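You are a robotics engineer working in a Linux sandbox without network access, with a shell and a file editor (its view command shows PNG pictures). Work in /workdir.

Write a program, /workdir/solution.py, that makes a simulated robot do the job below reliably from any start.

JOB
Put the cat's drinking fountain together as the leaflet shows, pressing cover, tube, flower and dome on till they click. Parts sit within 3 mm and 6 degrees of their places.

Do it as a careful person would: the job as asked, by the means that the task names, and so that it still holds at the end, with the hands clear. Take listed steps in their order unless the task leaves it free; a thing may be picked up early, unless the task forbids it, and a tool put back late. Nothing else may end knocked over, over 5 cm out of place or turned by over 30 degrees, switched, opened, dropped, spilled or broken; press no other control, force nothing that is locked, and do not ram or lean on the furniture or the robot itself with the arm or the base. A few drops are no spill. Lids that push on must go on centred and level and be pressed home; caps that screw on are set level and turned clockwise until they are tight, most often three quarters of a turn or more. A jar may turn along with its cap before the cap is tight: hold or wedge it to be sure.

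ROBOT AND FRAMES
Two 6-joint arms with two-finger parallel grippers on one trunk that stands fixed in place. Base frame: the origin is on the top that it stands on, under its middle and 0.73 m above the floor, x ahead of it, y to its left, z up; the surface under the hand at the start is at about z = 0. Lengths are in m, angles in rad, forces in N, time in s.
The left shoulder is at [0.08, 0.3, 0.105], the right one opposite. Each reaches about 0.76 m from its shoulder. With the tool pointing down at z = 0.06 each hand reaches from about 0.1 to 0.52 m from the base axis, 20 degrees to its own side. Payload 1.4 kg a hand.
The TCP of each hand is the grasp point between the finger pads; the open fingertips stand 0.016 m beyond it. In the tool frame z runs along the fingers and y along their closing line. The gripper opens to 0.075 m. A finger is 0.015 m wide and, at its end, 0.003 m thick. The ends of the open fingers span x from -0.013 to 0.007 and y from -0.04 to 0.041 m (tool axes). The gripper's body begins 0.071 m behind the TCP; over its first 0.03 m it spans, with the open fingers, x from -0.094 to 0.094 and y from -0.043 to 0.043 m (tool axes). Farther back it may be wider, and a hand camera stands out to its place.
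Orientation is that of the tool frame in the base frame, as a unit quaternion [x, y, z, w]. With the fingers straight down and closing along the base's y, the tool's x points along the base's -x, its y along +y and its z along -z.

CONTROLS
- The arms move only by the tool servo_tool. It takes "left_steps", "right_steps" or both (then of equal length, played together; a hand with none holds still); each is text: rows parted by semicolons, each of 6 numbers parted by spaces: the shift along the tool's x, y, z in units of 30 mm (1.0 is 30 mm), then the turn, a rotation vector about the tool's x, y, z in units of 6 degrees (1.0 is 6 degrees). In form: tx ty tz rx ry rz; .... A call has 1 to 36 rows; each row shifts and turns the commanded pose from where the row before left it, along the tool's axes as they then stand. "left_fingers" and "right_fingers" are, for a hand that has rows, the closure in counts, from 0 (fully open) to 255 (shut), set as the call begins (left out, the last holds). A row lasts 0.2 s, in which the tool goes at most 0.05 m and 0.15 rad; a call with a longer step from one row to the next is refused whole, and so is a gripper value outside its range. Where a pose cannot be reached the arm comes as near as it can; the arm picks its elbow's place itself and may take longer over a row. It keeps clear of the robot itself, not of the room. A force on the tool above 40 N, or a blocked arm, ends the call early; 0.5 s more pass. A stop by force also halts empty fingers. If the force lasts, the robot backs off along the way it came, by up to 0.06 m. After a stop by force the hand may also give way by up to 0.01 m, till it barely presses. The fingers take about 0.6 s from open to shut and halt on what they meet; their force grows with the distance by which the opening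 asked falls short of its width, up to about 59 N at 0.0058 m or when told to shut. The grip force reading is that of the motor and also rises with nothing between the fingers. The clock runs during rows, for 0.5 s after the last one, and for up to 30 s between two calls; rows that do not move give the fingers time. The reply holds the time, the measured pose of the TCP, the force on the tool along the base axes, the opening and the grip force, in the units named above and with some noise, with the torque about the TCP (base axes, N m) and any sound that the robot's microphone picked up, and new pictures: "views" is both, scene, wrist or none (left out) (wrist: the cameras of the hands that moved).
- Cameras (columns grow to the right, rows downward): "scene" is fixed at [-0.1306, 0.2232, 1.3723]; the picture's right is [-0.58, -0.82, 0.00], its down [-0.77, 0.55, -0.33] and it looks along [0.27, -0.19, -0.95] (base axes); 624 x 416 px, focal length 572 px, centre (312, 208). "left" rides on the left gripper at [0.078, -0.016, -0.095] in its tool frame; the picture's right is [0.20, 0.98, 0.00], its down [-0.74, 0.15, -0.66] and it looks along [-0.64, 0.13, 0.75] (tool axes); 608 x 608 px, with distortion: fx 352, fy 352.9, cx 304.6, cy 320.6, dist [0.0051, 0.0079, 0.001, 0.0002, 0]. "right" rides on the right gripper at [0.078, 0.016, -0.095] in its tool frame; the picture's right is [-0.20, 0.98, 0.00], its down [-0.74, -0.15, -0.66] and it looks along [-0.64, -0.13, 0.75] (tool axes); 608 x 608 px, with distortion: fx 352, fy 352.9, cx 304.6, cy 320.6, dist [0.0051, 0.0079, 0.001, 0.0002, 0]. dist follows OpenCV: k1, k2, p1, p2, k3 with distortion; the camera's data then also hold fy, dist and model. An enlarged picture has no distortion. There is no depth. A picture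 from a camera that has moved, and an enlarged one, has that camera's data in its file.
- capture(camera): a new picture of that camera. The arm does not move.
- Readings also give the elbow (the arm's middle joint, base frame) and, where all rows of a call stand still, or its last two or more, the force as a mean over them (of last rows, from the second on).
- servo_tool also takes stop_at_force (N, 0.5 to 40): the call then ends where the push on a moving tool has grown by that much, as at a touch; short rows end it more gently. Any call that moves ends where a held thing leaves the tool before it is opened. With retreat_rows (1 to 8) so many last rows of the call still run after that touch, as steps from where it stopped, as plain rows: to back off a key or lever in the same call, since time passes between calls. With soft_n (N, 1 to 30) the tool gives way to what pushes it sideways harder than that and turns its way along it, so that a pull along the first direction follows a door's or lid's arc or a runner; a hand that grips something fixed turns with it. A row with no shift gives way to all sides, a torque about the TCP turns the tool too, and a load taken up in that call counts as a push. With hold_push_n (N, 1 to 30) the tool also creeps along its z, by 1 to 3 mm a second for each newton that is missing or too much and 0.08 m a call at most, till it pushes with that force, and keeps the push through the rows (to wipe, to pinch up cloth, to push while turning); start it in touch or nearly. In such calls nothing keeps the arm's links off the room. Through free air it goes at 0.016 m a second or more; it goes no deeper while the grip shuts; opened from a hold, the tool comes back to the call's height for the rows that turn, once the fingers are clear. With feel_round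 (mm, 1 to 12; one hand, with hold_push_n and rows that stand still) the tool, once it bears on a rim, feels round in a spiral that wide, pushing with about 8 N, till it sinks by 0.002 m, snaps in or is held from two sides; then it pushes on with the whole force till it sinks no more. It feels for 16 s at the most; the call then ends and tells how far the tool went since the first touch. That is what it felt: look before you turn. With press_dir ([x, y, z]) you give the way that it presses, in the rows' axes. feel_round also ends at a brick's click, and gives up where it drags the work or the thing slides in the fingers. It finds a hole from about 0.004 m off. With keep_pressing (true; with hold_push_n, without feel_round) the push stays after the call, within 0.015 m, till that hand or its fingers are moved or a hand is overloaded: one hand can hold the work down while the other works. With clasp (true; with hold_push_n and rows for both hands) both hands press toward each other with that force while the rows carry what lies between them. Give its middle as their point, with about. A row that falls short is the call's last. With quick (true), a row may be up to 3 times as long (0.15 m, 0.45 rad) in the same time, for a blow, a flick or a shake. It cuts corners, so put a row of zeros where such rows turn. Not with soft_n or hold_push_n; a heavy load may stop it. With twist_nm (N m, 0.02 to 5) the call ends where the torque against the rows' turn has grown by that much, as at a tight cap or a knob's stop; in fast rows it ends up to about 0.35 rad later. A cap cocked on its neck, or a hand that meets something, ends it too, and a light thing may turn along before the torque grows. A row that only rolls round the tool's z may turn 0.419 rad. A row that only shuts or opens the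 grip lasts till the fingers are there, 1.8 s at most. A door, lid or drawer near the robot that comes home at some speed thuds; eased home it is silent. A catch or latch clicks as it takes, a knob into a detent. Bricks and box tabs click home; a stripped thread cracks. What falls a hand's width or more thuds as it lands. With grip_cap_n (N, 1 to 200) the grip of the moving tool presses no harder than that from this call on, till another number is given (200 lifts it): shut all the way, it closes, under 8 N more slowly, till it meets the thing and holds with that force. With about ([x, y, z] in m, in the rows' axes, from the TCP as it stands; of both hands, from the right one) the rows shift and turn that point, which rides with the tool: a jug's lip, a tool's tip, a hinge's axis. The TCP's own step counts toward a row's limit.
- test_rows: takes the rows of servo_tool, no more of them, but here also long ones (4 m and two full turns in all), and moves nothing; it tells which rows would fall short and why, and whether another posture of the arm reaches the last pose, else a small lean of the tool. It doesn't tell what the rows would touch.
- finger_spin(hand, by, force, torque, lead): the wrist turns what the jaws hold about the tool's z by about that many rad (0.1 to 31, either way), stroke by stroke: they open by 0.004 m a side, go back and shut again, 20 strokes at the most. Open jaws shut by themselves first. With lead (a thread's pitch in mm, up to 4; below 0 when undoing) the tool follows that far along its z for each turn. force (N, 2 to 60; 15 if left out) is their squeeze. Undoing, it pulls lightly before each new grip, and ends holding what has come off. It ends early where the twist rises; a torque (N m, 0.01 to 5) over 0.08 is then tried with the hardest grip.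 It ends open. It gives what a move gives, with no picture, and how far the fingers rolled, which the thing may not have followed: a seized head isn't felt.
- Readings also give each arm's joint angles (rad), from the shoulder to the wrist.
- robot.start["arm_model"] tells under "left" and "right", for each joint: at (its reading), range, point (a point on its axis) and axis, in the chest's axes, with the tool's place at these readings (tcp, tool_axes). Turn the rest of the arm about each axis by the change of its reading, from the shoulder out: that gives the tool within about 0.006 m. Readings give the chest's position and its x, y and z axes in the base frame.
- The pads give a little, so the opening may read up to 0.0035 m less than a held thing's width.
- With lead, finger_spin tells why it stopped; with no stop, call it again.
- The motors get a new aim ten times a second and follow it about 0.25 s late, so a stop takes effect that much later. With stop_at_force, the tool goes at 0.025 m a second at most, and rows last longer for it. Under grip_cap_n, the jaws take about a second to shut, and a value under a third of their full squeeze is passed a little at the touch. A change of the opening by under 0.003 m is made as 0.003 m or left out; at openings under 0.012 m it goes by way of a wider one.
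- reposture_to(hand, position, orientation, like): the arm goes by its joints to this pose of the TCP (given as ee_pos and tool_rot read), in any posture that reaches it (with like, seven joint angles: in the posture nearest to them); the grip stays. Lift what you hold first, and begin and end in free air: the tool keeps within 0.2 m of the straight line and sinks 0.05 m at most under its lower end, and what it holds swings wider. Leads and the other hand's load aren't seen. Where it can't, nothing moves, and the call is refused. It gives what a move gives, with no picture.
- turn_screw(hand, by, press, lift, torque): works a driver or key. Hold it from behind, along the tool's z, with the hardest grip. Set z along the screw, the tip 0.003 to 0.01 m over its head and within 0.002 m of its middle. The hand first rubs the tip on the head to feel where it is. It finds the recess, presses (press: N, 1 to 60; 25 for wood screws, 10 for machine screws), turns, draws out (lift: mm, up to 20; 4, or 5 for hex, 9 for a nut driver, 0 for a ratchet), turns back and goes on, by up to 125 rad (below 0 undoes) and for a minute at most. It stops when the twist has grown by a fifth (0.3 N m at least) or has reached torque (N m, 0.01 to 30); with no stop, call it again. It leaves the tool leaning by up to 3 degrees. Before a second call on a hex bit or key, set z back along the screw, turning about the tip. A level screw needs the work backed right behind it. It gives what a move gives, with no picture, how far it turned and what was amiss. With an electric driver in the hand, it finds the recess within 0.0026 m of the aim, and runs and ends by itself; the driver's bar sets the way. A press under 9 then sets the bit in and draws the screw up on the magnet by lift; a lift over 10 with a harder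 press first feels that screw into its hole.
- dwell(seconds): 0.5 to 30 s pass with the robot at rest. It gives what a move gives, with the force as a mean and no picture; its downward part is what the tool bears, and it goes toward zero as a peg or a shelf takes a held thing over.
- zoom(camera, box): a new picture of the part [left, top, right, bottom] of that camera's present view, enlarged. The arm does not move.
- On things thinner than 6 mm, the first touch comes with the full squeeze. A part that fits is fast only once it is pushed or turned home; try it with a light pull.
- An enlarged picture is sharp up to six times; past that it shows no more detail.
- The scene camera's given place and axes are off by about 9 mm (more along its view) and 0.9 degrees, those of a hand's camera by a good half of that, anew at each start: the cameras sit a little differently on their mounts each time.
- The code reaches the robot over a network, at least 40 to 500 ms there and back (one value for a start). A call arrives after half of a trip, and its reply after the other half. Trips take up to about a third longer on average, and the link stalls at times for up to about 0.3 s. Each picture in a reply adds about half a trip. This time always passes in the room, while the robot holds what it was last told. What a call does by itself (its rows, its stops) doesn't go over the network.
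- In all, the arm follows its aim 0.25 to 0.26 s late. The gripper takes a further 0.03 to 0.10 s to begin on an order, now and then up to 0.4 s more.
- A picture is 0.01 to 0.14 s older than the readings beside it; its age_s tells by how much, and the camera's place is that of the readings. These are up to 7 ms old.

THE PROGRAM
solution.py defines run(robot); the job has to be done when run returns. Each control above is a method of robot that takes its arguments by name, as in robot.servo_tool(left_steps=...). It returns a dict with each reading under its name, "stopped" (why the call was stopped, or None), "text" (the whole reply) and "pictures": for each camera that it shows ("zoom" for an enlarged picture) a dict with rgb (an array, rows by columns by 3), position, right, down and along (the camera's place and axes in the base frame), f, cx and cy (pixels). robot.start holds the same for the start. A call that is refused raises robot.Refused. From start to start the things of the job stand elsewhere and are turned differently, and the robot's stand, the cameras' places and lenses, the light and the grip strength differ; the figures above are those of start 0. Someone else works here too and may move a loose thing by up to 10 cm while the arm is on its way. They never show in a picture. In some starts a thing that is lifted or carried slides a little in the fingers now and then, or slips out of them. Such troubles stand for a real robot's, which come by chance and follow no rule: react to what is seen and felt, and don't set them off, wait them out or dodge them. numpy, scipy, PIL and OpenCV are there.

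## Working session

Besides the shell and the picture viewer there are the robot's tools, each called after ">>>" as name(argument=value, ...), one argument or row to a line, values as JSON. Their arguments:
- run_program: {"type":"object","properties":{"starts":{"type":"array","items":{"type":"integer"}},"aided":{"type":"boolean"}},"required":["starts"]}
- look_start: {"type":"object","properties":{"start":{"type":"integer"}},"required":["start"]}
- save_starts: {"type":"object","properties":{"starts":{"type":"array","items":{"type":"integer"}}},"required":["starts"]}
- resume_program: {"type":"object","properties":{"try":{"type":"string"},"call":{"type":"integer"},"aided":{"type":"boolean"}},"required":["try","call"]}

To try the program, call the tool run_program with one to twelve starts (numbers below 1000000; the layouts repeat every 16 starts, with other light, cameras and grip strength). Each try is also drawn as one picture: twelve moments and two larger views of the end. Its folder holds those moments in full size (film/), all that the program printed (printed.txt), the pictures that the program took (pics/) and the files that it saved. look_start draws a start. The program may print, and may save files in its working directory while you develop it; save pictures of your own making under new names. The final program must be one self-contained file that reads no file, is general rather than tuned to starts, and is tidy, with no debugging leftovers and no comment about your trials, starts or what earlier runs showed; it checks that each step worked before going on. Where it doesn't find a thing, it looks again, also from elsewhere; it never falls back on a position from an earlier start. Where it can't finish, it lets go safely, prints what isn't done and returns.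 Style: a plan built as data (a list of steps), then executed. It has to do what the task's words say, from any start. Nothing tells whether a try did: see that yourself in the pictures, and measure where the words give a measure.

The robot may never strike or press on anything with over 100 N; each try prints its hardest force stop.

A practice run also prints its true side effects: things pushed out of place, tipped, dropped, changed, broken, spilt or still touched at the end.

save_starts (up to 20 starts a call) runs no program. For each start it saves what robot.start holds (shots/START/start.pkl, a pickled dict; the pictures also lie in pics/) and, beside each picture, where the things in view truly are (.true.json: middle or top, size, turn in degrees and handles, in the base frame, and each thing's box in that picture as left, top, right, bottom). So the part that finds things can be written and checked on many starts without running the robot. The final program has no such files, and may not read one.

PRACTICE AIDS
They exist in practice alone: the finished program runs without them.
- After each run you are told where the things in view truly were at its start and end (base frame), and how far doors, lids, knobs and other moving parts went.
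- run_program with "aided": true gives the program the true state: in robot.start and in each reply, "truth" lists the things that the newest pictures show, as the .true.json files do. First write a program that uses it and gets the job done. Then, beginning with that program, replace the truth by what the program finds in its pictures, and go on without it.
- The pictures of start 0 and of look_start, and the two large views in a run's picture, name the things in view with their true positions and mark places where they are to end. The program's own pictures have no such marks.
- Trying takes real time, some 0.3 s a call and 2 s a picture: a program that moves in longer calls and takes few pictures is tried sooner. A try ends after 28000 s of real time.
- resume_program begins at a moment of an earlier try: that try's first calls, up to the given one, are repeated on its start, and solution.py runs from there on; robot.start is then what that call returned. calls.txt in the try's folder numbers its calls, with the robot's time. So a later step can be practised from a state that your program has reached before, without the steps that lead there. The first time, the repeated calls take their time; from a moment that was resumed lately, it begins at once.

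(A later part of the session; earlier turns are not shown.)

>>> run_program(
  starts=[172,173,174,175,176,177,178,179,180,181,182,183],
  aided=true,
)

```text
start 172: the program ran to its end; ended at 581 s after 237 calls; force stops 0; side effects: none; picture: runs/046_start172/film.png
truly, at the start (base frame, m): cordless pump middle [0.181, 0.048, 0.024], turned -53.0 degrees; impeller middle [0.108, 0.162, 0.012], turned -45.0 degrees; foam ring middle [0.196, -0.137, 0.019], turned 9.0 degrees; filter dish middle [0.5, 0.186, 0.021], turned -172.0 degrees; carbon filter middle [0.243, 0.307, 0.019], turned 90.0 degrees; carbon filter middle [0.243, -0.337, 0.019], turned -90.0 degrees; drinking plate middle [0.4, -0.225, 0.021], turned -90.0 degrees; impeller cover middle [0.187, -0.028, 0.021], turned -168.0 degrees; riser tube middle [0.21, -0.223, 0.017], turned -60.0 degrees; flower spout middle [0.305, 0.195, 0.022], turned -111.0 degrees; flower dome middle [0.093, -0.107, 0.009], turned -24.0 degrees; fountain leaflet middle [0.633, -0.16, 0.133], turned -90.0 degrees; fountain basin middle [0.375, -0.015, 0.047], turned -90.0 degrees; drying board middle [0.33, -0.015, 0.012], turned -90.0 degrees; linen napkin middle [0.568, -0.602, 0.131], its own corners [[0.735, -0.441, 0.132], [0.431, -0.437, 0.134], [0.413, -0.744, 0.131], [0.718, -0.749, 0.131]], 100% lying open
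truly, at the end (base frame, m): impeller middle [0.108, 0.162, 0.012], turned -45.0 degrees; foam ring middle [0.196, -0.137, 0.019], turned 9.0 degrees; filter dish middle [0.5, 0.186, 0.021], turned -172.0 degrees; carbon filter middle [0.243, 0.307, 0.019], turned 90.0 degrees; carbon filter middle [0.243, -0.337, 0.019], turned -90.0 degrees; drinking plate middle [0.4, -0.225, 0.021], turned -90.0 degrees; impeller cover middle [0.187, -0.028, 0.021], turned -168.0 degrees; riser tube middle [0.211, -0.224, 0.017], turned -67.0 degrees; flower spout middle [0.305, 0.195, 0.022], turned -111.0 degrees; flower dome middle [0.093, -0.107, 0.009], turned -24.0 degrees; linen napkin middle [0.568, -0.602, 0.131], its own corners [[0.735, -0.441, 0.132], [0.431, -0.437, 0.134], [0.413, -0.744, 0.131], [0.718, -0.749, 0.131]], 100% lying open; fountain leaflet middle [0.633, -0.16, 0.133], turned -90.0 degrees; fountain basin middle [0.375, -0.015, 0.047], turned -90.0 degrees; drying board middle [0.33, -0.015, 0.012], turned -90.0 degrees; badge stand leaflet middle [0.175, -0.309, -0.207], turned -180.0 degrees; hub leaflet middle [0.61, -0.309, -0.207], turned -180.0 degrees
ENDED 172 ['pump* FAIL'] real 3193 cpu 317 rss 377

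start 173: the program ran to its end; ended at 1077 s after 533 calls; force stops 0; side effects: wf lid is still touched; picture: runs/046_start173/film.png
truly, at the start (base frame, m): cordless pump middle [0.177, -0.084, 0.024], turned -174.0 degrees; impeller middle [0.204, 0.073, 0.021], turned 167.0 degrees; foam ring middle [0.182, -0.169, 0.019], turned -9.0 degrees; filter dish middle [0.446, 0.218, 0.022], turned -7.0 degrees; carbon filter middle [0.257, 0.267, 0.019], turned -10.0 degrees; carbon filter middle [0.243, -0.337, 0.019], turned -90.0 degrees; drinking plate middle [0.4, -0.225, 0.021], turned -90.0 degrees; impeller cover middle [0.108, 0.194, 0.012], turned -30.0 degrees; riser tube middle [0.262, -0.193, 0.017], turned -9.0 degrees; flower spout middle [0.266, 0.133, 0.022], turned 94.0 degrees; flower dome middle [0.2, -0.251, 0.018], turned -118.0 degrees; fountain leaflet middle [0.605, -0.138, 0.133], turned -89.0 degrees; fountain basin middle [0.375, -0.015, 0.047], turned -90.0 degrees; drying board middle [0.33, -0.015, 0.012], turned -90.0 degrees; linen napkin middle [0.568, -0.602, 0.131], its own corners [[0.735, -0.441, 0.132], [0.431, -0.437, 0.134], [0.413, -0.744, 0.131], [0.718, -0.749, 0.131]], 100% lying open
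truly, at the end (base frame, m): cordless pump middle [0.375, -0.015, 0.032], turned 84.0 degrees; impeller middle [0.375, -0.015, 0.041], turned 100.0 degrees; foam ring middle [0.182, -0.169, 0.019], turned -9.0 degrees; filter dish middle [0.446, 0.218, 0.022], turned -7.0 degrees; carbon filter middle [0.257, 0.267, 0.019], turned -10.0 degrees; carbon filter middle [0.243, -0.337, 0.019], turned -90.0 degrees; drinking plate middle [0.162, -0.023, 0.173], turned -134.0 degrees; impeller cover middle [0.333, 0.005, 0.029], turned 97.0 degrees; riser tube middle [0.263, -0.194, 0.017], turned -60.0 degrees; flower spout middle [0.266, 0.133, 0.022], turned 94.0 degrees; flower dome middle [0.2, -0.251, 0.018], turned -118.0 degrees; drying board middle [0.33, -0.015, 0.012], turned -90.0 degrees; fountain basin middle [0.375, -0.015, 0.047], turned -90.0 degrees; fountain leaflet middle [0.605, -0.138, 0.133], turned -89.0 degrees
ENDED 173 ['pump*', 'impeller*', 'cover* FAIL'] real 5512 cpu 349 rss 374

start 174: the program ran to its end; ended at 1531 s after 523 calls; force stops 0; side effects: none; picture: runs/046_start174/film.png
truly, at the start (base frame, m): cordless pump middle [0.144, -0.173, 0.015], turned 8.0 degrees; impeller middle [0.205, 0.078, 0.021], turned -46.0 degrees; foam ring middle [0.141, -0.109, 0.014], turned 7.0 degrees; filter dish middle [0.459, 0.188, 0.022], turned 179.0 degrees; carbon filter middle [0.243, 0.307, 0.019], turned 90.0 degrees; carbon filter middle [0.202, -0.344, 0.019], turned -13.0 degrees; drinking plate middle [0.365, -0.236, 0.021], turned 175.0 degrees; impeller cover middle [0.183, -0.001, 0.021], turned -179.0 degrees; riser tube middle [0.193, -0.052, 0.017], turned -67.0 degrees; flower dome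 middle [0.214, -0.182, 0.018], turned 49.0 degrees; fountain leaflet middle [0.616, -0.181, 0.133], turned -87.0 degrees; fountain basin middle [0.375, -0.015, 0.047], turned -90.0 degrees; drying board middle [0.33, -0.015, 0.012], turned -90.0 degrees; linen napkin middle [0.568, -0.602, 0.131], its own corners [[0.735, -0.441, 0.132], [0.431, -0.437, 0.134], [0.413, -0.744, 0.131], [0.718, -0.749, 0.131]], 100% lying open
truly, at the end (base frame, m): foam ring middle [0.141, -0.109, 0.014], turned 7.0 degrees; filter dish middle [0.459, 0.188, 0.022], turned 179.0 degrees; carbon filter middle [0.243, 0.307, 0.019], turned 90.0 degrees; carbon filter middle [0.202, -0.344, 0.019], turned -13.0 degrees; drinking plate middle [0.365, -0.236, 0.021], turned 175.0 degrees; riser tube middle [0.193, -0.053, 0.017], turned -69.0 degrees; flower spout middle [0.246, 0.153, 0.022], turned 10.0 degrees; flower dome middle [0.214, -0.182, 0.018], turned 49.0 degrees; drying board middle [0.33, -0.015, 0.012], turned -90.0 degrees; fountain basin middle [0.375, -0.015, 0.047], turned -90.0 degrees; linen napkin middle [0.568, -0.602, 0.131], its own corners [[0.735, -0.441, 0.132], [0.431, -0.437, 0.134], [0.413, -0.744, 0.131], [0.718, -0.749, 0.131]], 100% lying open; fountain leaflet middle [0.616, -0.181, 0.133], turned -87.0 degrees
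ENDED 174 ['pump*', 'impeller* FAIL', 'cover* FAIL'] real 6865 cpu 745 rss 374

start 175: the program ran to its end; ended at 1078 s after 411 calls; force stops 0; side effects: none; picture: runs/046_start175/film.png
truly, at the start (base frame, m): cordless pump middle [0.155, -0.029, 0.021], turned -163.0 degrees; foam ring middle [0.097, 0.144, 0.01], turned 147.0 degrees; filter dish middle [0.471, 0.294, 0.022], turned 36.0 degrees; carbon filter middle [0.243, 0.357, 0.019], turned 90.0 degrees; carbon filter middle [0.243, -0.287, 0.019], turned -90.0 degrees; drinking plate middle [0.4, -0.175, 0.021], turned -90.0 degrees; impeller cover middle [0.167, -0.183, 0.021], turned -82.0 degrees; riser tube middle [0.127, -0.119, 0.008], turned 126.0 degrees; flower spout middle [0.287, 0.236, 0.022], turned -164.0 degrees; flower dome middle [0.265, -0.201, 0.018], turned 148.0 degrees; fountain basin middle [0.375, 0.035, 0.047], turned -90.0 degrees; fountain leaflet middle [0.632, -0.134, 0.133], turned -93.0 degrees; drying board middle [0.33, 0.035, 0.012], turned -90.0 degrees; linen napkin middle [0.568, -0.552, 0.131], its own corners [[0.735, -0.391, 0.132], [0.431, -0.387, 0.134], [0.413, -0.694, 0.131], [0.718, -0.699, 0.131]], 100% lying open
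truly, at the end (base frame, m): cordless pump middle [0.375, 0.035, 0.032], turned -74.0 degrees; impeller middle [0.375, 0.035, 0.041], turned -170.0 degrees; foam ring middle [0.097, 0.144, 0.01], turned 147.0 degrees; filter dish middle [0.471, 0.294, 0.022], turned 36.0 degrees; carbon filter middle [0.243, 0.357, 0.019], turned 90.0 degrees; carbon filter middle [0.243, -0.287, 0.019], turned -90.0 degrees; drinking plate middle [0.4, -0.175, 0.021], turned -90.0 degrees; impeller cover middle [0.338, 0.015, 0.029], turned 65.0 degrees; riser tube middle [0.072, -0.093, 0.008], turned 116.0 degrees; flower spout middle [0.287, 0.236, 0.022], turned -164.0 degrees; flower dome middle [0.265, -0.201, 0.018], turned 148.0 degrees; drying board middle [0.33, 0.035, 0.012], turned -90.0 degrees; fountain basin middle [0.375, 0.035, 0.047], turned -90.0 degrees; fountain leaflet middle [0.632, -0.134, 0.133], turned -93.0 degrees
ENDED 175 ['pump', 'impeller*', 'cover* FAIL'] real 5473 cpu 533 rss 372

start 176: the program ran to its end; ended at 1821 s after 719 calls; force stops 0; side effects: none; picture: runs/046_start176/film.png
truly, at the start (base frame, m): cordless pump middle [0.155, -0.083, 0.021], turned 130.0 degrees; impeller middle [0.284, -0.184, 0.021], turned -172.0 degrees; foam ring middle [0.152, -0.219, 0.016], turned 16.0 degrees; filter dish middle [0.441, 0.268, 0.022], turned 129.0 degrees; carbon filter middle [0.225, 0.333, 0.019], turned 41.0 degrees; carbon filter middle [0.234, -0.354, 0.019], turned -23.0 degrees; drinking plate middle [0.4, -0.225, 0.021], turned -90.0 degrees; impeller cover middle [0.191, -0.017, 0.021], turned -180.0 degrees; riser tube middle [0.23, -0.238, 0.017], turned 67.0 degrees; flower spout middle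 [0.181, 0.186, 0.022], turned 64.0 degrees; flower dome middle [0.226, -0.157, 0.018], turned 7.0 degrees; fountain leaflet middle [0.615, -0.164, 0.133], turned -91.0 degrees; fountain basin middle [0.375, -0.015, 0.047], turned -90.0 degrees; drying board middle [0.33, -0.015, 0.012], turned -90.0 degrees; linen napkin middle [0.568, -0.602, 0.131], its own corners [[0.735, -0.441, 0.132], [0.431, -0.437, 0.134], [0.413, -0.744, 0.131], [0.718, -0.749, 0.131]], 100% lying open
truly, at the end (base frame, m): cordless pump middle [0.375, -0.014, 0.032], turned 161.0 degrees; impeller middle [0.284, -0.184, 0.021], turned -172.0 degrees; foam ring middle [0.344, -0.048, 0.04], turned -24.0 degrees; filter dish middle [0.437, 0.113, 0.063], turned 122.0 degrees; carbon filter middle [0.225, 0.333, 0.019], turned 41.0 degrees; carbon filter middle [0.234, -0.354, 0.019], turned -23.0 degrees; drinking plate middle [0.4, -0.225, 0.021], turned -90.0 degrees; impeller cover middle [0.375, -0.014, 0.055], turned 155.0 degrees; riser tube middle [0.375, -0.014, 0.086], turned -49.0 degrees; flower spout middle [0.181, 0.186, 0.022], turned 64.0 degrees; flower dome middle [0.226, -0.157, 0.018], turned 7.0 degrees; fountain basin middle [0.375, -0.015, 0.047], turned -90.0 degrees; drying board middle [0.33, -0.015, 0.012], turned -90.0 degrees; fountain leaflet middle [0.615, -0.164, 0.133], turned -91.0 degrees
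ENDED 176 ['pump*', 'cover*', 'foam* FAIL', 'tube', 'TIME'] real 8077 cpu 774 rss 397

start 177: the program ran to its end; ended at 1633 s after 762 calls; force stops 0; side effects: none; picture: runs/046_start177/film.png
truly, at the start (base frame, m): cordless pump middle [0.263, 0.215, 0.024], turned 132.0 degrees; foam ring middle [0.106, -0.119, 0.01], turned 18.0 degrees; filter dish middle [0.449, 0.222, 0.022], turned -22.0 degrees; carbon filter middle [0.243, 0.307, 0.019], turned 90.0 degrees; carbon filter middle [0.243, -0.337, 0.019], turned -90.0 degrees; drinking plate middle [0.4, -0.225, 0.021], turned -90.0 degrees; impeller cover middle [0.154, -0.246, 0.018], turned 13.0 degrees; riser tube middle [0.129, 0.225, 0.008], turned -100.0 degrees; flower spout middle [0.094, 0.08, 0.013], turned 105.0 degrees; flower dome middle [0.275, -0.22, 0.018], turned 74.0 degrees; fountain leaflet middle [0.632, -0.186, 0.133], turned -91.0 degrees; fountain basin middle [0.375, -0.015, 0.047], turned -90.0 degrees; drying board middle [0.33, -0.015, 0.012], turned -90.0 degrees; linen napkin middle [0.568, -0.602, 0.131], its own corners [[0.735, -0.441, 0.132], [0.431, -0.437, 0.134], [0.413, -0.744, 0.131], [0.718, -0.749, 0.131]], 100% lying open; hub leaflet middle [0.61, -0.309, -0.207], turned -180.0 degrees; badge stand leaflet middle [0.175, -0.309, -0.207], turned -180.0 degrees
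truly, at the end (base frame, m): cordless pump middle [0.375, -0.016, 0.032], turned 42.0 degrees; impeller middle [0.241, -0.109, 0.021], turned 37.0 degrees; foam ring middle [0.106, -0.119, 0.01], turned 18.0 degrees; filter dish middle [0.376, -0.015, 0.072], turned -78.0 degrees; carbon filter middle [0.472, 0.036, 0.044], turned 20.0 degrees; carbon filter middle [0.388, -0.118, 0.043], turned -172.0 degrees; drinking plate middle [0.375, -0.016, 0.09], turned 69.0 degrees; impeller cover middle [0.375, -0.016, 0.055], turned -36.0 degrees; riser tube middle [0.375, -0.016, 0.086], turned -26.0 degrees; flower spout middle [0.094, 0.08, 0.013], turned 105.0 degrees; flower dome middle [0.275, -0.22, 0.018], turned 74.0 degrees; fountain basin middle [0.375, -0.015, 0.047], turned -90.0 degrees; drying board middle [0.33, -0.015, 0.012], turned -90.0 degrees; fountain leaflet middle [0.632, -0.186, 0.133], turned -91.0 degrees
ENDED 177 ['pump', 'cover', 'tube', 'dish*', 'first* FAIL', 'second* FAIL', 'plate*'] real 7715 cpu 511 rss 365

start 178: the program ran to its end; ended at 1522 s after 727 calls; force stops 0; side effects: none; picture: runs/046_start178/film.png
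truly, at the start (base frame, m): cordless pump middle [0.034, 0.127, 0.015], turned 12.0 degrees; impeller middle [0.255, 0.052, 0.021], turned -116.0 degrees; foam ring middle [0.222, -0.15, 0.019], turned -90.0 degrees; filter dish middle [0.456, 0.25, 0.022], turned -49.0 degrees; carbon filter middle [0.205, 0.331, 0.019], turned 77.0 degrees; carbon filter middle [0.202, -0.358, 0.019], turned -30.0 degrees; drinking plate middle [0.4, -0.225, 0.021], turned -90.0 degrees; impeller cover middle [0.222, -0.015, 0.021], turned -90.0 degrees; riser tube middle [0.142, -0.179, 0.008], turned -162.0 degrees; flower spout middle [0.124, 0.075, 0.013], turned 28.0 degrees; flower dome middle [0.336, -0.383, 0.018], turned 122.0 degrees; fountain leaflet middle [0.639, -0.169, 0.133], turned -92.0 degrees; fountain basin middle [0.375, -0.015, 0.047], turned -90.0 degrees; drying board middle [0.33, -0.015, 0.012], turned -90.0 degrees; linen napkin middle [0.568, -0.602, 0.131], its own corners [[0.735, -0.441, 0.132], [0.431, -0.437, 0.134], [0.413, -0.744, 0.131], [0.718, -0.749, 0.131]], 100% lying open
truly, at the end (base frame, m): impeller middle [0.278, 0.025, 0.017], turned 2.0 degrees; foam ring middle [0.222, -0.15, 0.019], turned -90.0 degrees; filter dish middle [0.374, -0.014, 0.072], turned -101.0 degrees; carbon filter middle [0.297, 0.091, 0.017], turned -67.0 degrees; carbon filter middle [0.382, 0.023, 0.073], turned 79.0 degrees; drinking plate middle [0.375, -0.016, 0.09], turned 45.0 degrees; riser tube middle [0.374, -0.015, 0.086], turned -47.0 degrees; flower spout middle [0.124, 0.075, 0.013], turned 28.0 degrees; flower dome middle [0.336, -0.383, 0.018], turned 122.0 degrees; fountain basin middle [0.375, -0.015, 0.047], turned -90.0 degrees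; drying board middle [0.33, -0.015, 0.012], turned -90.0 degrees; fountain leaflet middle [0.639, -0.169, 0.133], turned -92.0 degrees
ENDED 178 ['pump', 'cover', 'tube', 'dish*', 'first', 'second* FAIL', 'plate*'] real 7384 cpu 379 rss 373

start 179: the program ran to its end; ended at 1173 s after 685 calls; force stops 0; side effects: none; picture: runs/046_start179/film.png
truly, at the start (base frame, m): cordless pump middle [0.075, 0.171, 0.015], turned 47.0 degrees; impeller middle [0.125, 0.062, 0.012], turned 122.0 degrees; foam ring middle [0.24, -0.167, 0.019], turned -74.0 degrees; filter dish middle [0.479, 0.226, 0.022], turned 22.0 degrees; carbon filter middle [0.285, 0.296, 0.019], turned 89.0 degrees; carbon filter middle [0.202, -0.323, 0.019], turned 75.0 degrees; drinking plate middle [0.4, -0.225, 0.021], turned -90.0 degrees; riser tube middle [0.304, -0.349, 0.017], turned 25.0 degrees; flower spout middle [0.231, 0.136, 0.022], turned 72.0 degrees; flower dome middle [0.169, -0.193, 0.018], turned -71.0 degrees; fountain leaflet middle [0.638, -0.129, 0.133], turned -99.0 degrees; fountain basin middle [0.375, -0.015, 0.047], turned -90.0 degrees; drying board middle [0.33, -0.015, 0.012], turned -90.0 degrees; linen napkin middle [0.568, -0.602, 0.131], its own corners [[0.735, -0.441, 0.132], [0.431, -0.437, 0.134], [0.413, -0.744, 0.131], [0.718, -0.749, 0.131]], 100% lying open; hub leaflet middle [0.61, -0.309, -0.207], turned 180.0 degrees; badge stand leaflet middle [0.175, -0.309, -0.207], turned 180.0 degrees
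truly, at the end (base frame, m): impeller middle [0.125, 0.062, 0.012], turned 122.0 degrees; foam ring middle [0.24, -0.167, 0.019], turned -74.0 degrees; filter dish middle [0.374, -0.015, 0.072], turned 79.0 degrees; carbon filter middle [0.381, 0.022, 0.073], turned 79.0 degrees; carbon filter middle [0.202, -0.323, 0.019], turned 75.0 degrees; drinking plate middle [0.374, -0.015, 0.09], turned -10.0 degrees; riser tube middle [0.375, -0.014, 0.086], turned 42.0 degrees; flower spout middle [0.375, -0.014, 0.122], turned 99.0 degrees; flower dome middle [0.169, -0.193, 0.018], turned -71.0 degrees; fountain basin middle [0.375, -0.015, 0.047], turned -90.0 degrees; drying board middle [0.33, -0.015, 0.012], turned -90.0 degrees; fountain leaflet middle [0.638, -0.129, 0.133], turned -99.0 degrees
ENDED 179 ['pump', 'cover', 'tube', 'dish', 'first*', 'plate', 'flower* FAIL'] real 6366 cpu 256 rss 375

start 180: the program ran to its end; ended at 1602 s after 794 calls; force stops 0; side effects: none; picture: runs/046_start180/film.png
truly, at the start (base frame, m): cordless pump middle [0.13, 0.177, 0.015], turned 135.0 degrees; impeller middle [0.285, -0.209, 0.021], turned -90.0 degrees; foam ring middle [0.189, -0.13, 0.019], turned 20.0 degrees; filter dish middle [0.398, 0.19, 0.022], turned -90.0 degrees; carbon filter middle [0.211, 0.322, 0.019], turned -76.0 degrees; carbon filter middle [0.194, -0.334, 0.019], turned -83.0 degrees; drinking plate middle [0.4, -0.225, 0.021], turned -90.0 degrees; impeller cover middle [0.168, -0.043, 0.021], turned 111.0 degrees; riser tube middle [0.271, 0.11, 0.017], turned -1.0 degrees; flower spout middle [0.242, 0.192, 0.022], turned -156.0 degrees; flower dome middle [0.175, -0.215, 0.018], turned -93.0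 degrees; fountain leaflet middle [0.642, -0.152, 0.133], turned -82.0 degrees; fountain basin middle [0.375, -0.015, 0.047], turned -90.0 degrees; drying board middle [0.33, -0.015, 0.012], turned -90.0 degrees; linen napkin middle [0.568, -0.602, 0.131], its own corners [[0.735, -0.441, 0.132], [0.431, -0.437, 0.134], [0.413, -0.744, 0.131], [0.718, -0.749, 0.131]], 100% lying open
truly, at the end (base frame, m): impeller middle [0.285, -0.209, 0.021], turned -90.0 degrees; foam ring middle [0.189, -0.13, 0.019], turned 20.0 degrees; filter dish middle [0.375, -0.014, 0.072], turned -80.0 degrees; carbon filter middle [0.381, -0.051, 0.073], turned -81.0 degrees; carbon filter middle [0.194, -0.334, 0.019], turned -83.0 degrees; drinking plate middle [0.375, -0.015, 0.09], turned 22.0 degrees; impeller cover middle [0.375, -0.015, 0.055], turned 131.0 degrees; riser tube middle [0.375, -0.015, 0.086], turned 21.0 degrees; flower spout middle [0.375, -0.015, 0.122], turned 90.0 degrees; flower dome middle [0.175, -0.215, 0.018], turned -93.0 degrees; fountain basin middle [0.375, -0.015, 0.047], turned -90.0 degrees; drying board middle [0.33, -0.015, 0.012], turned -90.0 degrees; fountain leaflet middle [0.642, -0.152, 0.133], turned -82.0 degrees
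ENDED 180 ['pump', 'cover', 'tube', 'dish', 'second*', 'plate*', 'TIME'] real 8012 cpu 227 rss 371

start 181: the program ran to its end; ended at 1689 s after 808 calls; force stops 0; side effects: wf lid is still touched; picture: runs/046_start181/film.png
truly, at the start (base frame, m): cordless pump middle [0.167, 0.097, 0.024], turned 14.0 degrees; impeller middle [0.283, -0.151, 0.021], turned 81.0 degrees; foam ring middle [0.178, -0.138, 0.019], turned -99.0 degrees; filter dish middle [0.422, 0.281, 0.022], turned -80.0 degrees; carbon filter middle [0.243, 0.307, 0.019], turned 90.0 degrees; carbon filter middle [0.2, -0.337, 0.019], turned -178.0 degrees; drinking plate middle [0.4, -0.225, 0.021], turned -90.0 degrees; impeller cover middle [0.174, -0.061, 0.021], turned 106.0 degrees; flower spout middle [0.18, 0.208, 0.022], turned 165.0 degrees; flower dome middle [0.249, -0.025, 0.018], turned 167.0 degrees; fountain leaflet middle [0.64, -0.133, 0.133], turned -86.0 degrees; fountain basin middle [0.375, -0.015, 0.047], turned -90.0 degrees; drying board middle [0.33, -0.015, 0.012], turned -90.0 degrees; linen napkin middle [0.568, -0.602, 0.131], its own corners [[0.735, -0.441, 0.132], [0.431, -0.437, 0.134], [0.413, -0.744, 0.131], [0.718, -0.749, 0.131]], 100% lying open
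truly, at the end (base frame, m): foam ring middle [0.178, -0.138, 0.019], turned -99.0 degrees; filter dish middle [0.375, -0.015, 0.072], turned -90.0 degrees; carbon filter middle [0.243, 0.307, 0.019], turned 90.0 degrees; carbon filter middle [0.346, -0.113, 0.043], turned 175.0 degrees; drinking plate middle [0.373, -0.017, 0.13], turned 26.0 degrees; riser tube middle [0.376, -0.015, 0.086], turned 29.0 degrees; flower spout middle [0.18, 0.208, 0.022], turned 165.0 degrees; flower dome middle [0.249, -0.025, 0.018], turned 167.0 degrees; fountain basin middle [0.375, -0.015, 0.047], turned -90.0 degrees; drying board middle [0.33, -0.015, 0.012], turned -90.0 degrees; fountain leaflet middle [0.64, -0.133, 0.133], turned -86.0 degrees
ENDED 181 ['pump', 'impeller*', 'cover', 'tube', 'dish*', 'first* FAIL', 'TIME'] real 8006 cpu 573 rss 370

start 182: the program ran to its end; ended at 1024 s after 575 calls; force stops 0; side effects: none; picture: runs/046_start182/film.png
truly, at the start (base frame, m): cordless pump middle [0.153, -0.022, 0.02], turned 66.0 degrees; impeller middle [0.042, 0.138, 0.012], turned -162.0 degrees; foam ring middle [0.222, -0.15, 0.019], turned -90.0 degrees; filter dish middle [0.447, 0.188, 0.022], turned -11.0 degrees; carbon filter middle [0.243, 0.307, 0.019], turned 90.0 degrees; carbon filter middle [0.219, -0.336, 0.019], turned -55.0 degrees; drinking plate middle [0.4, -0.225, 0.021], turned -90.0 degrees; impeller cover middle [0.138, -0.107, 0.012], turned 131.0 degrees; riser tube middle [0.304, 0.111, 0.017], turned 7.0 degrees; flower dome middle [0.171, -0.234, 0.018], turned -120.0 degrees; fountain leaflet middle [0.648, -0.155, 0.133], turned -91.0 degrees; fountain basin middle [0.375, -0.015, 0.047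], turned -90.0 degrees; drying board middle [0.33, -0.015, 0.012], turned -90.0 degrees; linen napkin middle [0.568, -0.602, 0.131], its own corners [[0.735, -0.441, 0.132], [0.431, -0.437, 0.134], [0.413, -0.744, 0.131], [0.718, -0.749, 0.131]], 100% lying open
truly, at the end (base frame, m): impeller middle [0.042, 0.138, 0.012], turned -162.0 degrees; foam ring middle [0.222, -0.15, 0.019], turned -90.0 degrees; filter dish middle [0.447, 0.188, 0.022], turned -11.0 degrees; carbon filter middle [0.243, 0.307, 0.019], turned 90.0 degrees; carbon filter middle [0.219, -0.336, 0.019], turned -55.0 degrees; drinking plate middle [0.374, -0.015, 0.09], turned -56.0 degrees; riser tube middle [0.374, -0.015, 0.086], turned 50.0 degrees; flower spout middle [0.374, -0.015, 0.12], turned -71.0 degrees; flower dome middle [0.171, -0.234, 0.018], turned -120.0 degrees; fountain basin middle [0.375, -0.015, 0.047], turned -90.0 degrees; drying board middle [0.33, -0.015, 0.012], turned -90.0 degrees; fountain leaflet middle [0.648, -0.155, 0.133], turned -91.0 degrees
ENDED 182 ['pump', 'cover', 'tube', 'plate*', 'flower* FAIL'] real 5767 cpu 189 rss 372

start 183: the program ran to its end; ended at 1735 s after 840 calls; force stops 0; side effects: none; picture: runs/046_start183/film.png
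truly, at the start (base frame, m): cordless pump middle [0.222, 0.11, 0.024], turned -90.0 degrees; impeller middle [0.113, 0.12, 0.012], turned 50.0 degrees; foam ring middle [0.21, -0.201, 0.019], turned 113.0 degrees; filter dish middle [0.466, 0.216, 0.022], turned -25.0 degrees; carbon filter middle [0.216, 0.31, 0.019], turned 101.0 degrees; carbon filter middle [0.207, -0.328, 0.019], turned 61.0 degrees; drinking plate middle [0.4, -0.225, 0.021], turned -90.0 degrees; impeller cover middle [0.071, -0.083, 0.012], turned 69.0 degrees; riser tube middle [0.251, -0.078, 0.017], turned -65.0 degrees; flower spout middle [0.156, 0.202, 0.019], turned -161.0 degrees; flower dome middle [0.367, -0.363, 0.018], turned -180.0 degrees; fountain leaflet middle [0.63, -0.128, 0.133], turned -89.0 degrees; fountain basin middle [0.375, -0.015, 0.047], turned -90.0 degrees; drying board middle [0.33, -0.015, 0.012], turned -90.0 degrees; linen napkin middle [0.568, -0.602, 0.131], its own corners [[0.735, -0.441, 0.132], [0.431, -0.437, 0.134], [0.413, -0.744, 0.131], [0.718, -0.749, 0.131]], 100% lying open
truly, at the end (base frame, m): impeller middle [0.113, 0.12, 0.012], turned 50.0 degrees; filter dish middle [0.466, 0.216, 0.022], turned -25.0 degrees; carbon filter middle [0.216, 0.31, 0.019], turned 101.0 degrees; carbon filter middle [0.207, -0.328, 0.019], turned 61.0 degrees; drinking plate middle [0.375, -0.015, 0.09], turned -25.0 degrees; riser tube middle [0.376, -0.015, 0.086], turned 28.0 degrees; flower spout middle [0.376, -0.015, 0.122], turned 160.0 degrees; flower dome middle [0.367, -0.363, 0.018], turned -180.0 degrees; fountain basin middle [0.375, -0.015, 0.047], turned -90.0 degrees; drying board middle [0.33, -0.015, 0.012], turned -90.0 degrees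; fountain leaflet middle [0.63, -0.128, 0.133], turned -89.0 degrees
ENDED 183 ['pump', 'cover*', 'foam* FAIL', 'tube', 'plate*', 'flower* FAIL'] real 7977 cpu 490 rss 371
```

```bash
cd /workdir && cp final_A.py solution.py
```

```text
(no output)
```

```bash
cd /workdir; cmp final_A.py solution.py && echo restored; for s in 172 173 174 175; do echo "=== $s"; grep -E "DROP|^[a-z ]+: |STEP|fallen|inspect|take|truth|gap|meeting" runs/046_start$s/notes.txt | cut -c1-130 | awk '/DROP/{p=1} p' | head -48; done
```

```text
restored
=== 172
#98 t158 DROP pump [-8.9 18.1 89.1]
pump: the pump has slipped out of the fingers
#105 t170 inspect basin sup 0.60 n511 err[ 3.9 -1.3 -1.4] tilt 0.2/0 pic 4
#117 t184 fallen pump sup 0.33 n160 err[-4.9 17.8 37.6] tilt 105.7/90 pic 5
#117 t184 fallen pump sup 0.47 n107 err[ -85.8 -337.4   -7.5] tilt 156.0/90 pic 6
#117 t184 fallen pump sup 0.47 n178 err[-165.2  227.    -5.8] tilt 142.6/90 pic 7
#123 t221 inspect pump sup 0.11 n196 err[ -77.8 -351.3   -7. ] tilt 86.3/90 pic 8
#135 t248 inspect pump sup 0.12 n122 err[-172.6  245.    -7.8] tilt 90.2/90 pic 9
#141 t273 inspect pump sup 0.14 n160 err[-130.1  240.    -3. ] tilt 89.7/90 pic 10
#147 t289 inspect pump sup 0.23 n121 err[106.7 -30.   -4.7] tilt 102.0/90 pic 11
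#153 t326 inspect pump sup 0.02 n374 err[-68.1 212.6 -17.3] tilt 13.0/90 pic 12
pump: no more tours
#159 t345 inspect basin sup 0.56 n485 err[ 1.3  2.3 -0.8] tilt 0.7/0 pic 13
#171 t360 fallen pump sup 0.50 n97 err[ -84.4 -336.1   -6.7] tilt 154.8/90 pic 14
#171 t360 fallen pump sup 0.32 n161 err[-9.8 17.8 41.3] tilt 106.6/90 pic 15
#171 t360 fallen pump sup 0.47 n239 err[ 43.8 153.2   9.8] tilt 29.5/90 pic 16
#177 t398 inspect pump sup 0.10 n140 err[ -61.  -339.7   -3.8] tilt 92.4/90 pic 17
#183 t415 inspect pump sup 0.20 n148 err[ 60.4 135.9 -12.1] tilt 101.0/90 pic 18
#189 t430 inspect pump sup 0.24 n230 err[ 134.8 -357.8  -14.8] tilt 46.9/90 pic 19
pump: no more tours
#195 t454 inspect basin sup 0.55 n450 err[-0.2  2.8 -1.5] tilt 0.6/0 pic 20
#213 t489 inspect pump sup 0.02 n182 err[-290.    86.4  -18.8] tilt 169.4/90 pic 21
#219 t507 inspect pump sup 0.18 n161 err[  53.  -439.2  -14.6] tilt 89.1/90 pic 22
#219 t507 fallen pump sup 0.56 n76 err[-148.9  236.4   -8.7] tilt 164.1/90 pic 23
#219 t507 fallen pump sup 0.31 n134 err[ -0.1   3.8 -15.9] tilt 171.2/90 pic 24
#219 t507 fallen pump sup 0.40 n276 err[-71.2 211.7 -14.9] tilt 11.7/90 pic 25
#225 t546 inspect pump sup 0.10 n144 err[-166.9  247.6   -7.1] tilt 98.5/90 pic 26
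#231 t562 inspect pump sup 0.03 n387 err[-66.2 210.7  -9.6] tilt 1.6/90 pic 27
#237 t581 inspect pump sup 0.17 n185 err[ -4.8 408.5 -19.1] tilt 111.4/90 pic 28
pump: no more tours
#237 t581 STEP pump False real 3193 cpu 317 rss 377
   truth [([0.374, 0.038, 0.038], 90)]
=== 173
#99 t170 DROP pump [-12.4  15.2  96. ]
pump: the pump has slipped out of the fingers
#106 t181 inspect basin sup 0.59 n506 err[ 1.8 -0.2 -0.8] tilt 0.1/0 pic 4
#124 t214 inspect pump sup 0.23 n180 err[-61.2 383.4 -16.7] tilt 84.5/12 pic 5
#130 t231 inspect pump sup 0.23 n151 err[-81.  428.4 -11.9] tilt 94.7/12 pic 6
#130 t231 fallen pump sup 0.72 n467 err[-0.3 -2.2  0.4] tilt 11.4/12 pic 7
#136 t251 inspect pump sup 0.48 n325 err[ 1.4 -3.5  1.8] tilt 11.5/12 pic 8
pump: no more tours
#145 t284 inspect basin sup 0.54 n446 err[-1.  -1.4 -1. ] tilt 0.3/0 pic 9
#151 t296 inspect pump sup 0.66 n424 err[-1.  -3.   1.5] tilt 11.8/12 pic 10
#158 t315 take pump sup 0.46 n244 err[ 1.4 -0.8  0.6] tilt 11.4/12 pic 11 [ 2.3  2.3 -1.   0.5  0.1  0.1]
#168 t335 gap 0.0412
#196 t369 STEP pump True real 2078 cpu 143 rss 374
   truth [([0.375, -0.015, 0.032], 0)]
#202 t381 inspect impeller sup 0.69 n345 err[ 2.5 -0.7  1.3] tilt 0.2/0 pic 24
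#210 t401 take impeller sup 0.64 n357 err[-0.4  2.   1. ] tilt 0.3/0 pic 25 [-3.   2.7 -0.3 -0.1  0.1 -0.4]
#213 t408 gap 0.017
#219 t415 DROP impeller [-40.   35.   95.3]
impeller: the impeller has slipped out of the fingers
#226 t426 inspect pump sup 0.67 n343 err[ 0.3 -1.4 -0. ] tilt 0.5/0 pic 27
#238 t442 fallen impeller sup 0.57 n343 err[0.4 0.6 7.8] tilt 75.9/75 pic 28
#238 t442 fallen impeller sup 0.45 n173 err[ 105.9 -275.5   23.4] tilt 172.9/75 pic 29
#238 t442 fallen impeller sup 0.33 n242 err[ 96.  111.1   5.9] tilt 118.5/75 pic 30
#245 t490 inspect impeller sup 0.68 n340 err[ 1.  -1.5  1.4] tilt 75.0/75 pic 31
#254 t518 take impeller sup 0.45 n88 err[-0.   2.6  1.1] tilt 75.5/75 pic 32 [-1.2  4.  -0.2 -0.5 -0.2 -0.8]
#260 t530 gap 0.0167
#263 t532 meeting [0.33, 0.03, 2.09, 0.97, 0.62, 1.59] [0.72, -0.47, 2.38, 0.22, 1.18, 1.59] 2.6995
#272 t559 take impeller sup 0.68 n195 err[ 1.2 -0.5  0.9] tilt 119.3/120 pic 35 [-2.3  0.3  0.1  1.8  0.5  0.1]
#275 t566 gap 0.0093
#278 t570 meeting [0.64, -0.52, 2.68, -0.91, 1.05, -0.04] [0.26, 0.24, 1.49, 1.24, 0.34, 0.76] 3.0614
#288 t588 take impeller sup 0.58 n347 err[ 0.2 -0.9  0.1] tilt 77.7/78 pic 38 [-3.8 -0.6  0.5 -3.2  7.5 -1.9]
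#292 t597 gap 0.017
#341 t674 STEP impeller True real 3812 cpu 231 rss 374
   truth [([0.375, -0.015, 0.041], 0)]
#347 t684 inspect cover sup 0.82 n355 err[ 0.1 -0.5  1.3] tilt 0.5/0 pic 56
#361 t711 take cover sup 0.79 n406 err[ 0.6 -1.2  0.7] tilt 0.3/0 pic 57 [ 0.4 -0.8 -0.5 -0.1  0.3  0. ]
#375 t728 gap 0.0319
#380 t737 DROP cover [-34.5  15.   91. ]
cover: the cover has slipped out of the fingers
#389 t754 inspect pump sup 0.64 n319 err[-0.3  1.2  0.7] tilt 0.6/0 pic 59
#407 t801 inspect cover sup 0.86 n74 err[120.8  -7.7  -3.5] tilt 90.1/139 pic 60
#412 t817 take cover sup 0.17 n67 err[120.4  -7.9  -1. ] tilt 86.9/139 pic 61 [-0.4 -1.   1.8 -0.1  3.2 -3.6]
cover: the cover is no longer where it was
#418 t828 inspect pump sup 0.63 n309 err[-1.   0.4  0.3] tilt 0.4/0 pic 62
#424 t842 inspect cover sup 0.42 n62 err[121.1  -7.1  -3.4] tilt 89.9/139 pic 63
#442 t888 inspect cover sup 0.43 n72 err[124.7   4.7  -9.1] tilt 73.0/139 pic 64
#448 t900 inspect cover sup 0.13 n218 err[146.6 330.   -1.1] tilt 37.7/139 pic 65
#448 t900 fallen cover sup 0.61 n128 err[ 134.8 -278.1  -13.4] tilt 115.4/139 pic 66
=== 174
#96 t180 DROP pump [-11.7 -10.9  67.7]
pump: the pump has slipped out of the fingers
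#103 t194 inspect basin sup 0.52 n449 err[-0.   0.1 -0.1] tilt 0.3/0 pic 4
#121 t231 inspect pump sup 0.18 n213 err[-84.4 467.8 -13.2] tilt 94.5/11 pic 5
#127 t252 inspect pump sup 0.00 n406 err[-304.7  177.4  -16.3] tilt 0.4/11 pic 6
#133 t273 inspect pump sup 0.24 n227 err[  93.7 -366.3  -17.4] tilt 86.2/11 pic 7
#133 t273 fallen pump sup 0.81 n427 err[-1.2  0.3  2.2] tilt 11.5/11 pic 8
#140 t302 inspect pump sup 0.65 n383 err[-0.8  1.6  1.4] tilt 11.4/11 pic 9
#146 t317 take pump sup 0.54 n350 err[-0.6  0.1  1.7] tilt 11.9/11 pic 10 [ 0.3 -1.5  0.3  0.  -0.5 -0.1]
#150 t326 gap 0.0409
#179 t373 STEP pump True real 2402 cpu 126 rss 374
   truth [([0.374, -0.015, 0.032], 0)]
#185 t384 inspect impeller sup 0.70 n340 err[ 1.  -0.2  1.4] tilt 0.5/0 pic 22
#192 t402 take impeller sup 0.71 n342 err[-0.6 -1.4  1. ] tilt 0.1/0 pic 23 [-1.6 -1.3 -0.4 -0.4  0.2 -0.2]
#198 t414 gap 0.0177
#203 t423 DROP impeller [-29.2   7.1  90.7]
impeller: the impeller has slipped out of the fingers
#212 t442 inspect pump sup 0.63 n356 err[-0.6  1.   1.3] tilt 0.5/0 pic 25
#231 t500 inspect impeller sup 0.10 n363 err[-302.3  462.2  -20. ] tilt 20.7/75 pic 26
#231 t500 fallen impeller sup 0.38 n246 err[-2.2 -4.7 11.3] tilt 167.0/75 pic 27
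#231 t500 fallen impeller sup 0.41 n179 err[ 79.2 176.6 -13.8] tilt 76.7/75 pic 28
#231 t500 fallen impeller sup 0.23 n278 err[112.4  65.6  59.8] tilt 115.8/75 pic 29
#237 t544 inspect impeller sup 0.29 n111 err[ 75.1 181.9  -5.8] tilt 79.1/75 pic 30
#243 t572 inspect impeller sup 0.10 n339 err[  35.9 -337.6   -8.8] tilt 46.0/75 pic 31
impeller: no more tours
#249 t602 inspect pump sup 0.63 n356 err[-0.5  0.9  1.2] tilt 0.5/0 pic 32
#268 t649 inspect impeller sup 0.21 n282 err[-301.6  451.6  -21.2] tilt 79.5/75 pic 33
#268 t649 fallen impeller sup 0.35 n333 err[-0.6 -3.   0.7] tilt 5.8/75 pic 34
#268 t649 fallen impeller sup 0.27 n291 err[112.5  71.6  50.6] tilt 52.4/75 pic 35
#268 t649 fallen impeller sup 0.36 n334 err[138.  209.3  13.5] tilt 26.8/75 pic 36
#275 t696 inspect impeller sup 0.14 n200 err[125.2  67.6 -12. ] tilt 62.3/75 pic 37
#281 t723 inspect impeller sup 0.18 n311 err[-96.6 487.4 -16. ] tilt 75.9/75 pic 38
impeller: no more tours
#287 t746 inspect pump sup 0.63 n386 err[ 1.3 -1.1  0.8] tilt 0.1/0 pic 39
#306 t805 inspect impeller sup 0.19 n338 err[-290.6  433.8  -17.8] tilt 35.0/75 pic 40
#312 t827 inspect impeller sup 0.16 n297 err[157.6  62.9  -6.3] tilt 69.0/75 pic 41
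#312 t827 fallen impeller sup 0.36 n246 err[-0.5 -3.1 12.5] tilt 169.0/75 pic 42
#312 t827 fallen impeller sup 0.44 n197 err[134.6 209.6  18.9] tilt 176.6/75 pic 43
#312 t827 fallen impeller sup 0.30 n294 err[120.4  67.8  54. ] tilt 48.2/75 pic 44
#318 t868 inspect impeller sup 0.35 n50 err[136.3 208.6  -6.5] tilt 73.8/75 pic 45
#324 t892 inspect impeller sup 0.10 n242 err[  25.7 -359.5   -0.1] tilt 175.1/75 pic 46
impeller: no more tours
#324 t892 STEP impeller False real 4820 cpu 483 rss 374
   truth [([0.321, -0.026, 0.025], 75)]
#334 t931 inspect cover sup 0.75 n367 err[-1.4  0.1  1.3] tilt 0.3/0 pic 47
#339 t943 take cover sup 0.76 n354 err[0.  0.3 1.4] tilt 0.1/0 pic 48 [ 1.4  0.3  0.1  0.   0.3 -0. ]
#346 t957 gap 0.0319
#351 t966 DROP cover [-34.9  16.4  92.2]
=== 175
#142 t261 DROP impeller [-43.7  48.3 111.1]
impeller: the impeller has slipped out of the fingers
#150 t278 inspect pump sup 0.57 n363 err[ 1.9 -0.8  0.2] tilt 0.4/0 pic 18
#168 t339 inspect impeller sup 0.26 n213 err[ 148.9 -380.6   -8.7] tilt 87.7/27 pic 19
#168 t339 fallen impeller sup 0.50 n296 err[ 71.  167.2   5.3] tilt 133.7/27 pic 20
#168 t339 fallen impeller sup 0.18 n161 err[100.3  28.9  55. ] tilt 150.9/27 pic 21
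#168 t339 fallen impeller sup 0.18 n267 err[-41.9  14.7  65.6] tilt 146.4/27 pic 22
#174 t379 inspect impeller sup 0.25 n270 err[ 81.  169.9  -6.2] tilt 84.1/27 pic 23
#180 t406 inspect impeller sup 0.18 n241 err[-200.8 -159.5  -19.6] tilt 83.3/27 pic 24
#187 t446 inspect impeller sup 0.22 n327 err[  60.6 -431.8  -17.3] tilt 92.7/27 pic 25
impeller: no more tours
#193 t473 inspect pump sup 0.57 n364 err[-0.5 -1.7  1.6] tilt 0.5/0 pic 26
#205 t491 fallen impeller sup 0.52 n348 err[-1.1 -1.3  5.7] tilt 24.7/27 pic 27
#205 t491 fallen impeller sup 0.55 n380 err[113.7 230.1  16.7] tilt 149.1/27 pic 28
#205 t491 fallen impeller sup 0.53 n138 err[  47.8 -229.6    5.1] tilt 9.9/27 pic 29
#211 t531 inspect impeller sup 0.68 n332 err[ 0.6 -1.2  1.2] tilt 26.8/27 pic 30
#219 t555 take impeller sup 0.56 n331 err[-0.4  0.3  2. ] tilt 26.8/27 pic 31 [-1.   1.5  0.8 -0.1  0.1  0.3]
#227 t572 gap 0.0174
#256 t623 STEP impeller True real 3719 cpu 350 rss 372
   truth [([0.375, 0.035, 0.041], 0)]
#262 t633 inspect cover sup 0.71 n370 err[ 0.1 -0.6  2.5] tilt 0.6/0 pic 41
#267 t643 take cover sup 0.75 n360 err[0.4 0.  2.4] tilt 0.4/0 pic 42 [ 0.3  0.7 -0.   0.2 -0.2  0. ]
#270 t651 gap 0.032
#275 t660 DROP cover [-36.8 -48.4 114.4]
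cover: the cover has slipped out of the fingers
#284 t681 inspect pump sup 0.56 n321 err[ 4.5 -2.2  0.1] tilt 0.4/0 pic 44
#297 t705 fallen cover sup 0.70 n142 err[ 56.8 255.9   7.1] tilt 128.5/139 pic 45
#297 t705 fallen cover sup 0.28 n200 err[ 96.  -40.3  56.3] tilt 94.5/139 pic 46
#297 t705 fallen cover sup 0.33 n147 err[  -6.4 -166.9   -3.4] tilt 130.6/139 pic 47
#303 t736 inspect cover sup 0.25 n167 err[ 68.6 254.9  -6.4] tilt 169.9/139 pic 48
#309 t756 inspect cover sup 0.26 n238 err[-272.2 -110.6  -17. ] tilt 81.0/139 pic 49
#315 t773 inspect cover sup 0.23 n204 err[-254.   -98.5  -15.4] tilt 97.7/139 pic 50
cover: no more tours
#321 t792 inspect pump sup 0.55 n360 err[-0.1 -2.9  0.2] tilt 0.3/0 pic 51
#339 t836 inspect cover sup 0.24 n205 err[-264.5  -95.3  -14.7] tilt 90.6/139 pic 52
#339 t836 fallen cover sup 0.61 n156 err[ 63.2 236.2   8. ] tilt 148.0/139 pic 53
#339 t836 fallen cover sup 0.60 n290 err[  57.6 -181.8   14.3] tilt 4.4/139 pic 54
#339 t836 fallen cover sup 0.54 n170 err[ 71.2 248.7   1.1] tilt 30.8/139 pic 55
#345 t873 inspect cover sup 0.15 n204 err[ 64.6 243.   11. ] tilt 149.2/139 pic 56
#351 t893 inspect cover sup 0.54 n210 err[  60.9 -184.4   -1.7] tilt 179.7/139 pic 57
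#357 t913 inspect cover sup 0.27 n242 err[-263.2 -104.8   -7.7] tilt 70.2/139 pic 58
#363 t930 inspect cover sup 0.20 n187 err[ -68.6 -212.2   -9.3] tilt 90.6/139 pic 59
cover: no more tours
#369 t952 inspect pump sup 0.51 n346 err[ 2.7 -0.5  0.2] tilt 0.6/0 pic 60
#387 t992 inspect cover sup 0.31 n206 err[ -79.1 -391.7  -10.7] tilt 90.3/139 pic 61
#393 t1008 inspect cover sup 0.12 n190 err[-126.6 -285.4   -3.5] tilt 99.4/139 pic 62
#399 t1027 inspect cover sup 0.17 n196 err[ -72.3 -213.5   -4.7] tilt 91.3/139 pic 63
#399 t1027 fallen cover sup 0.56 n185 err[122.7 277.1  15.6] tilt 147.8/139 pic 64
```

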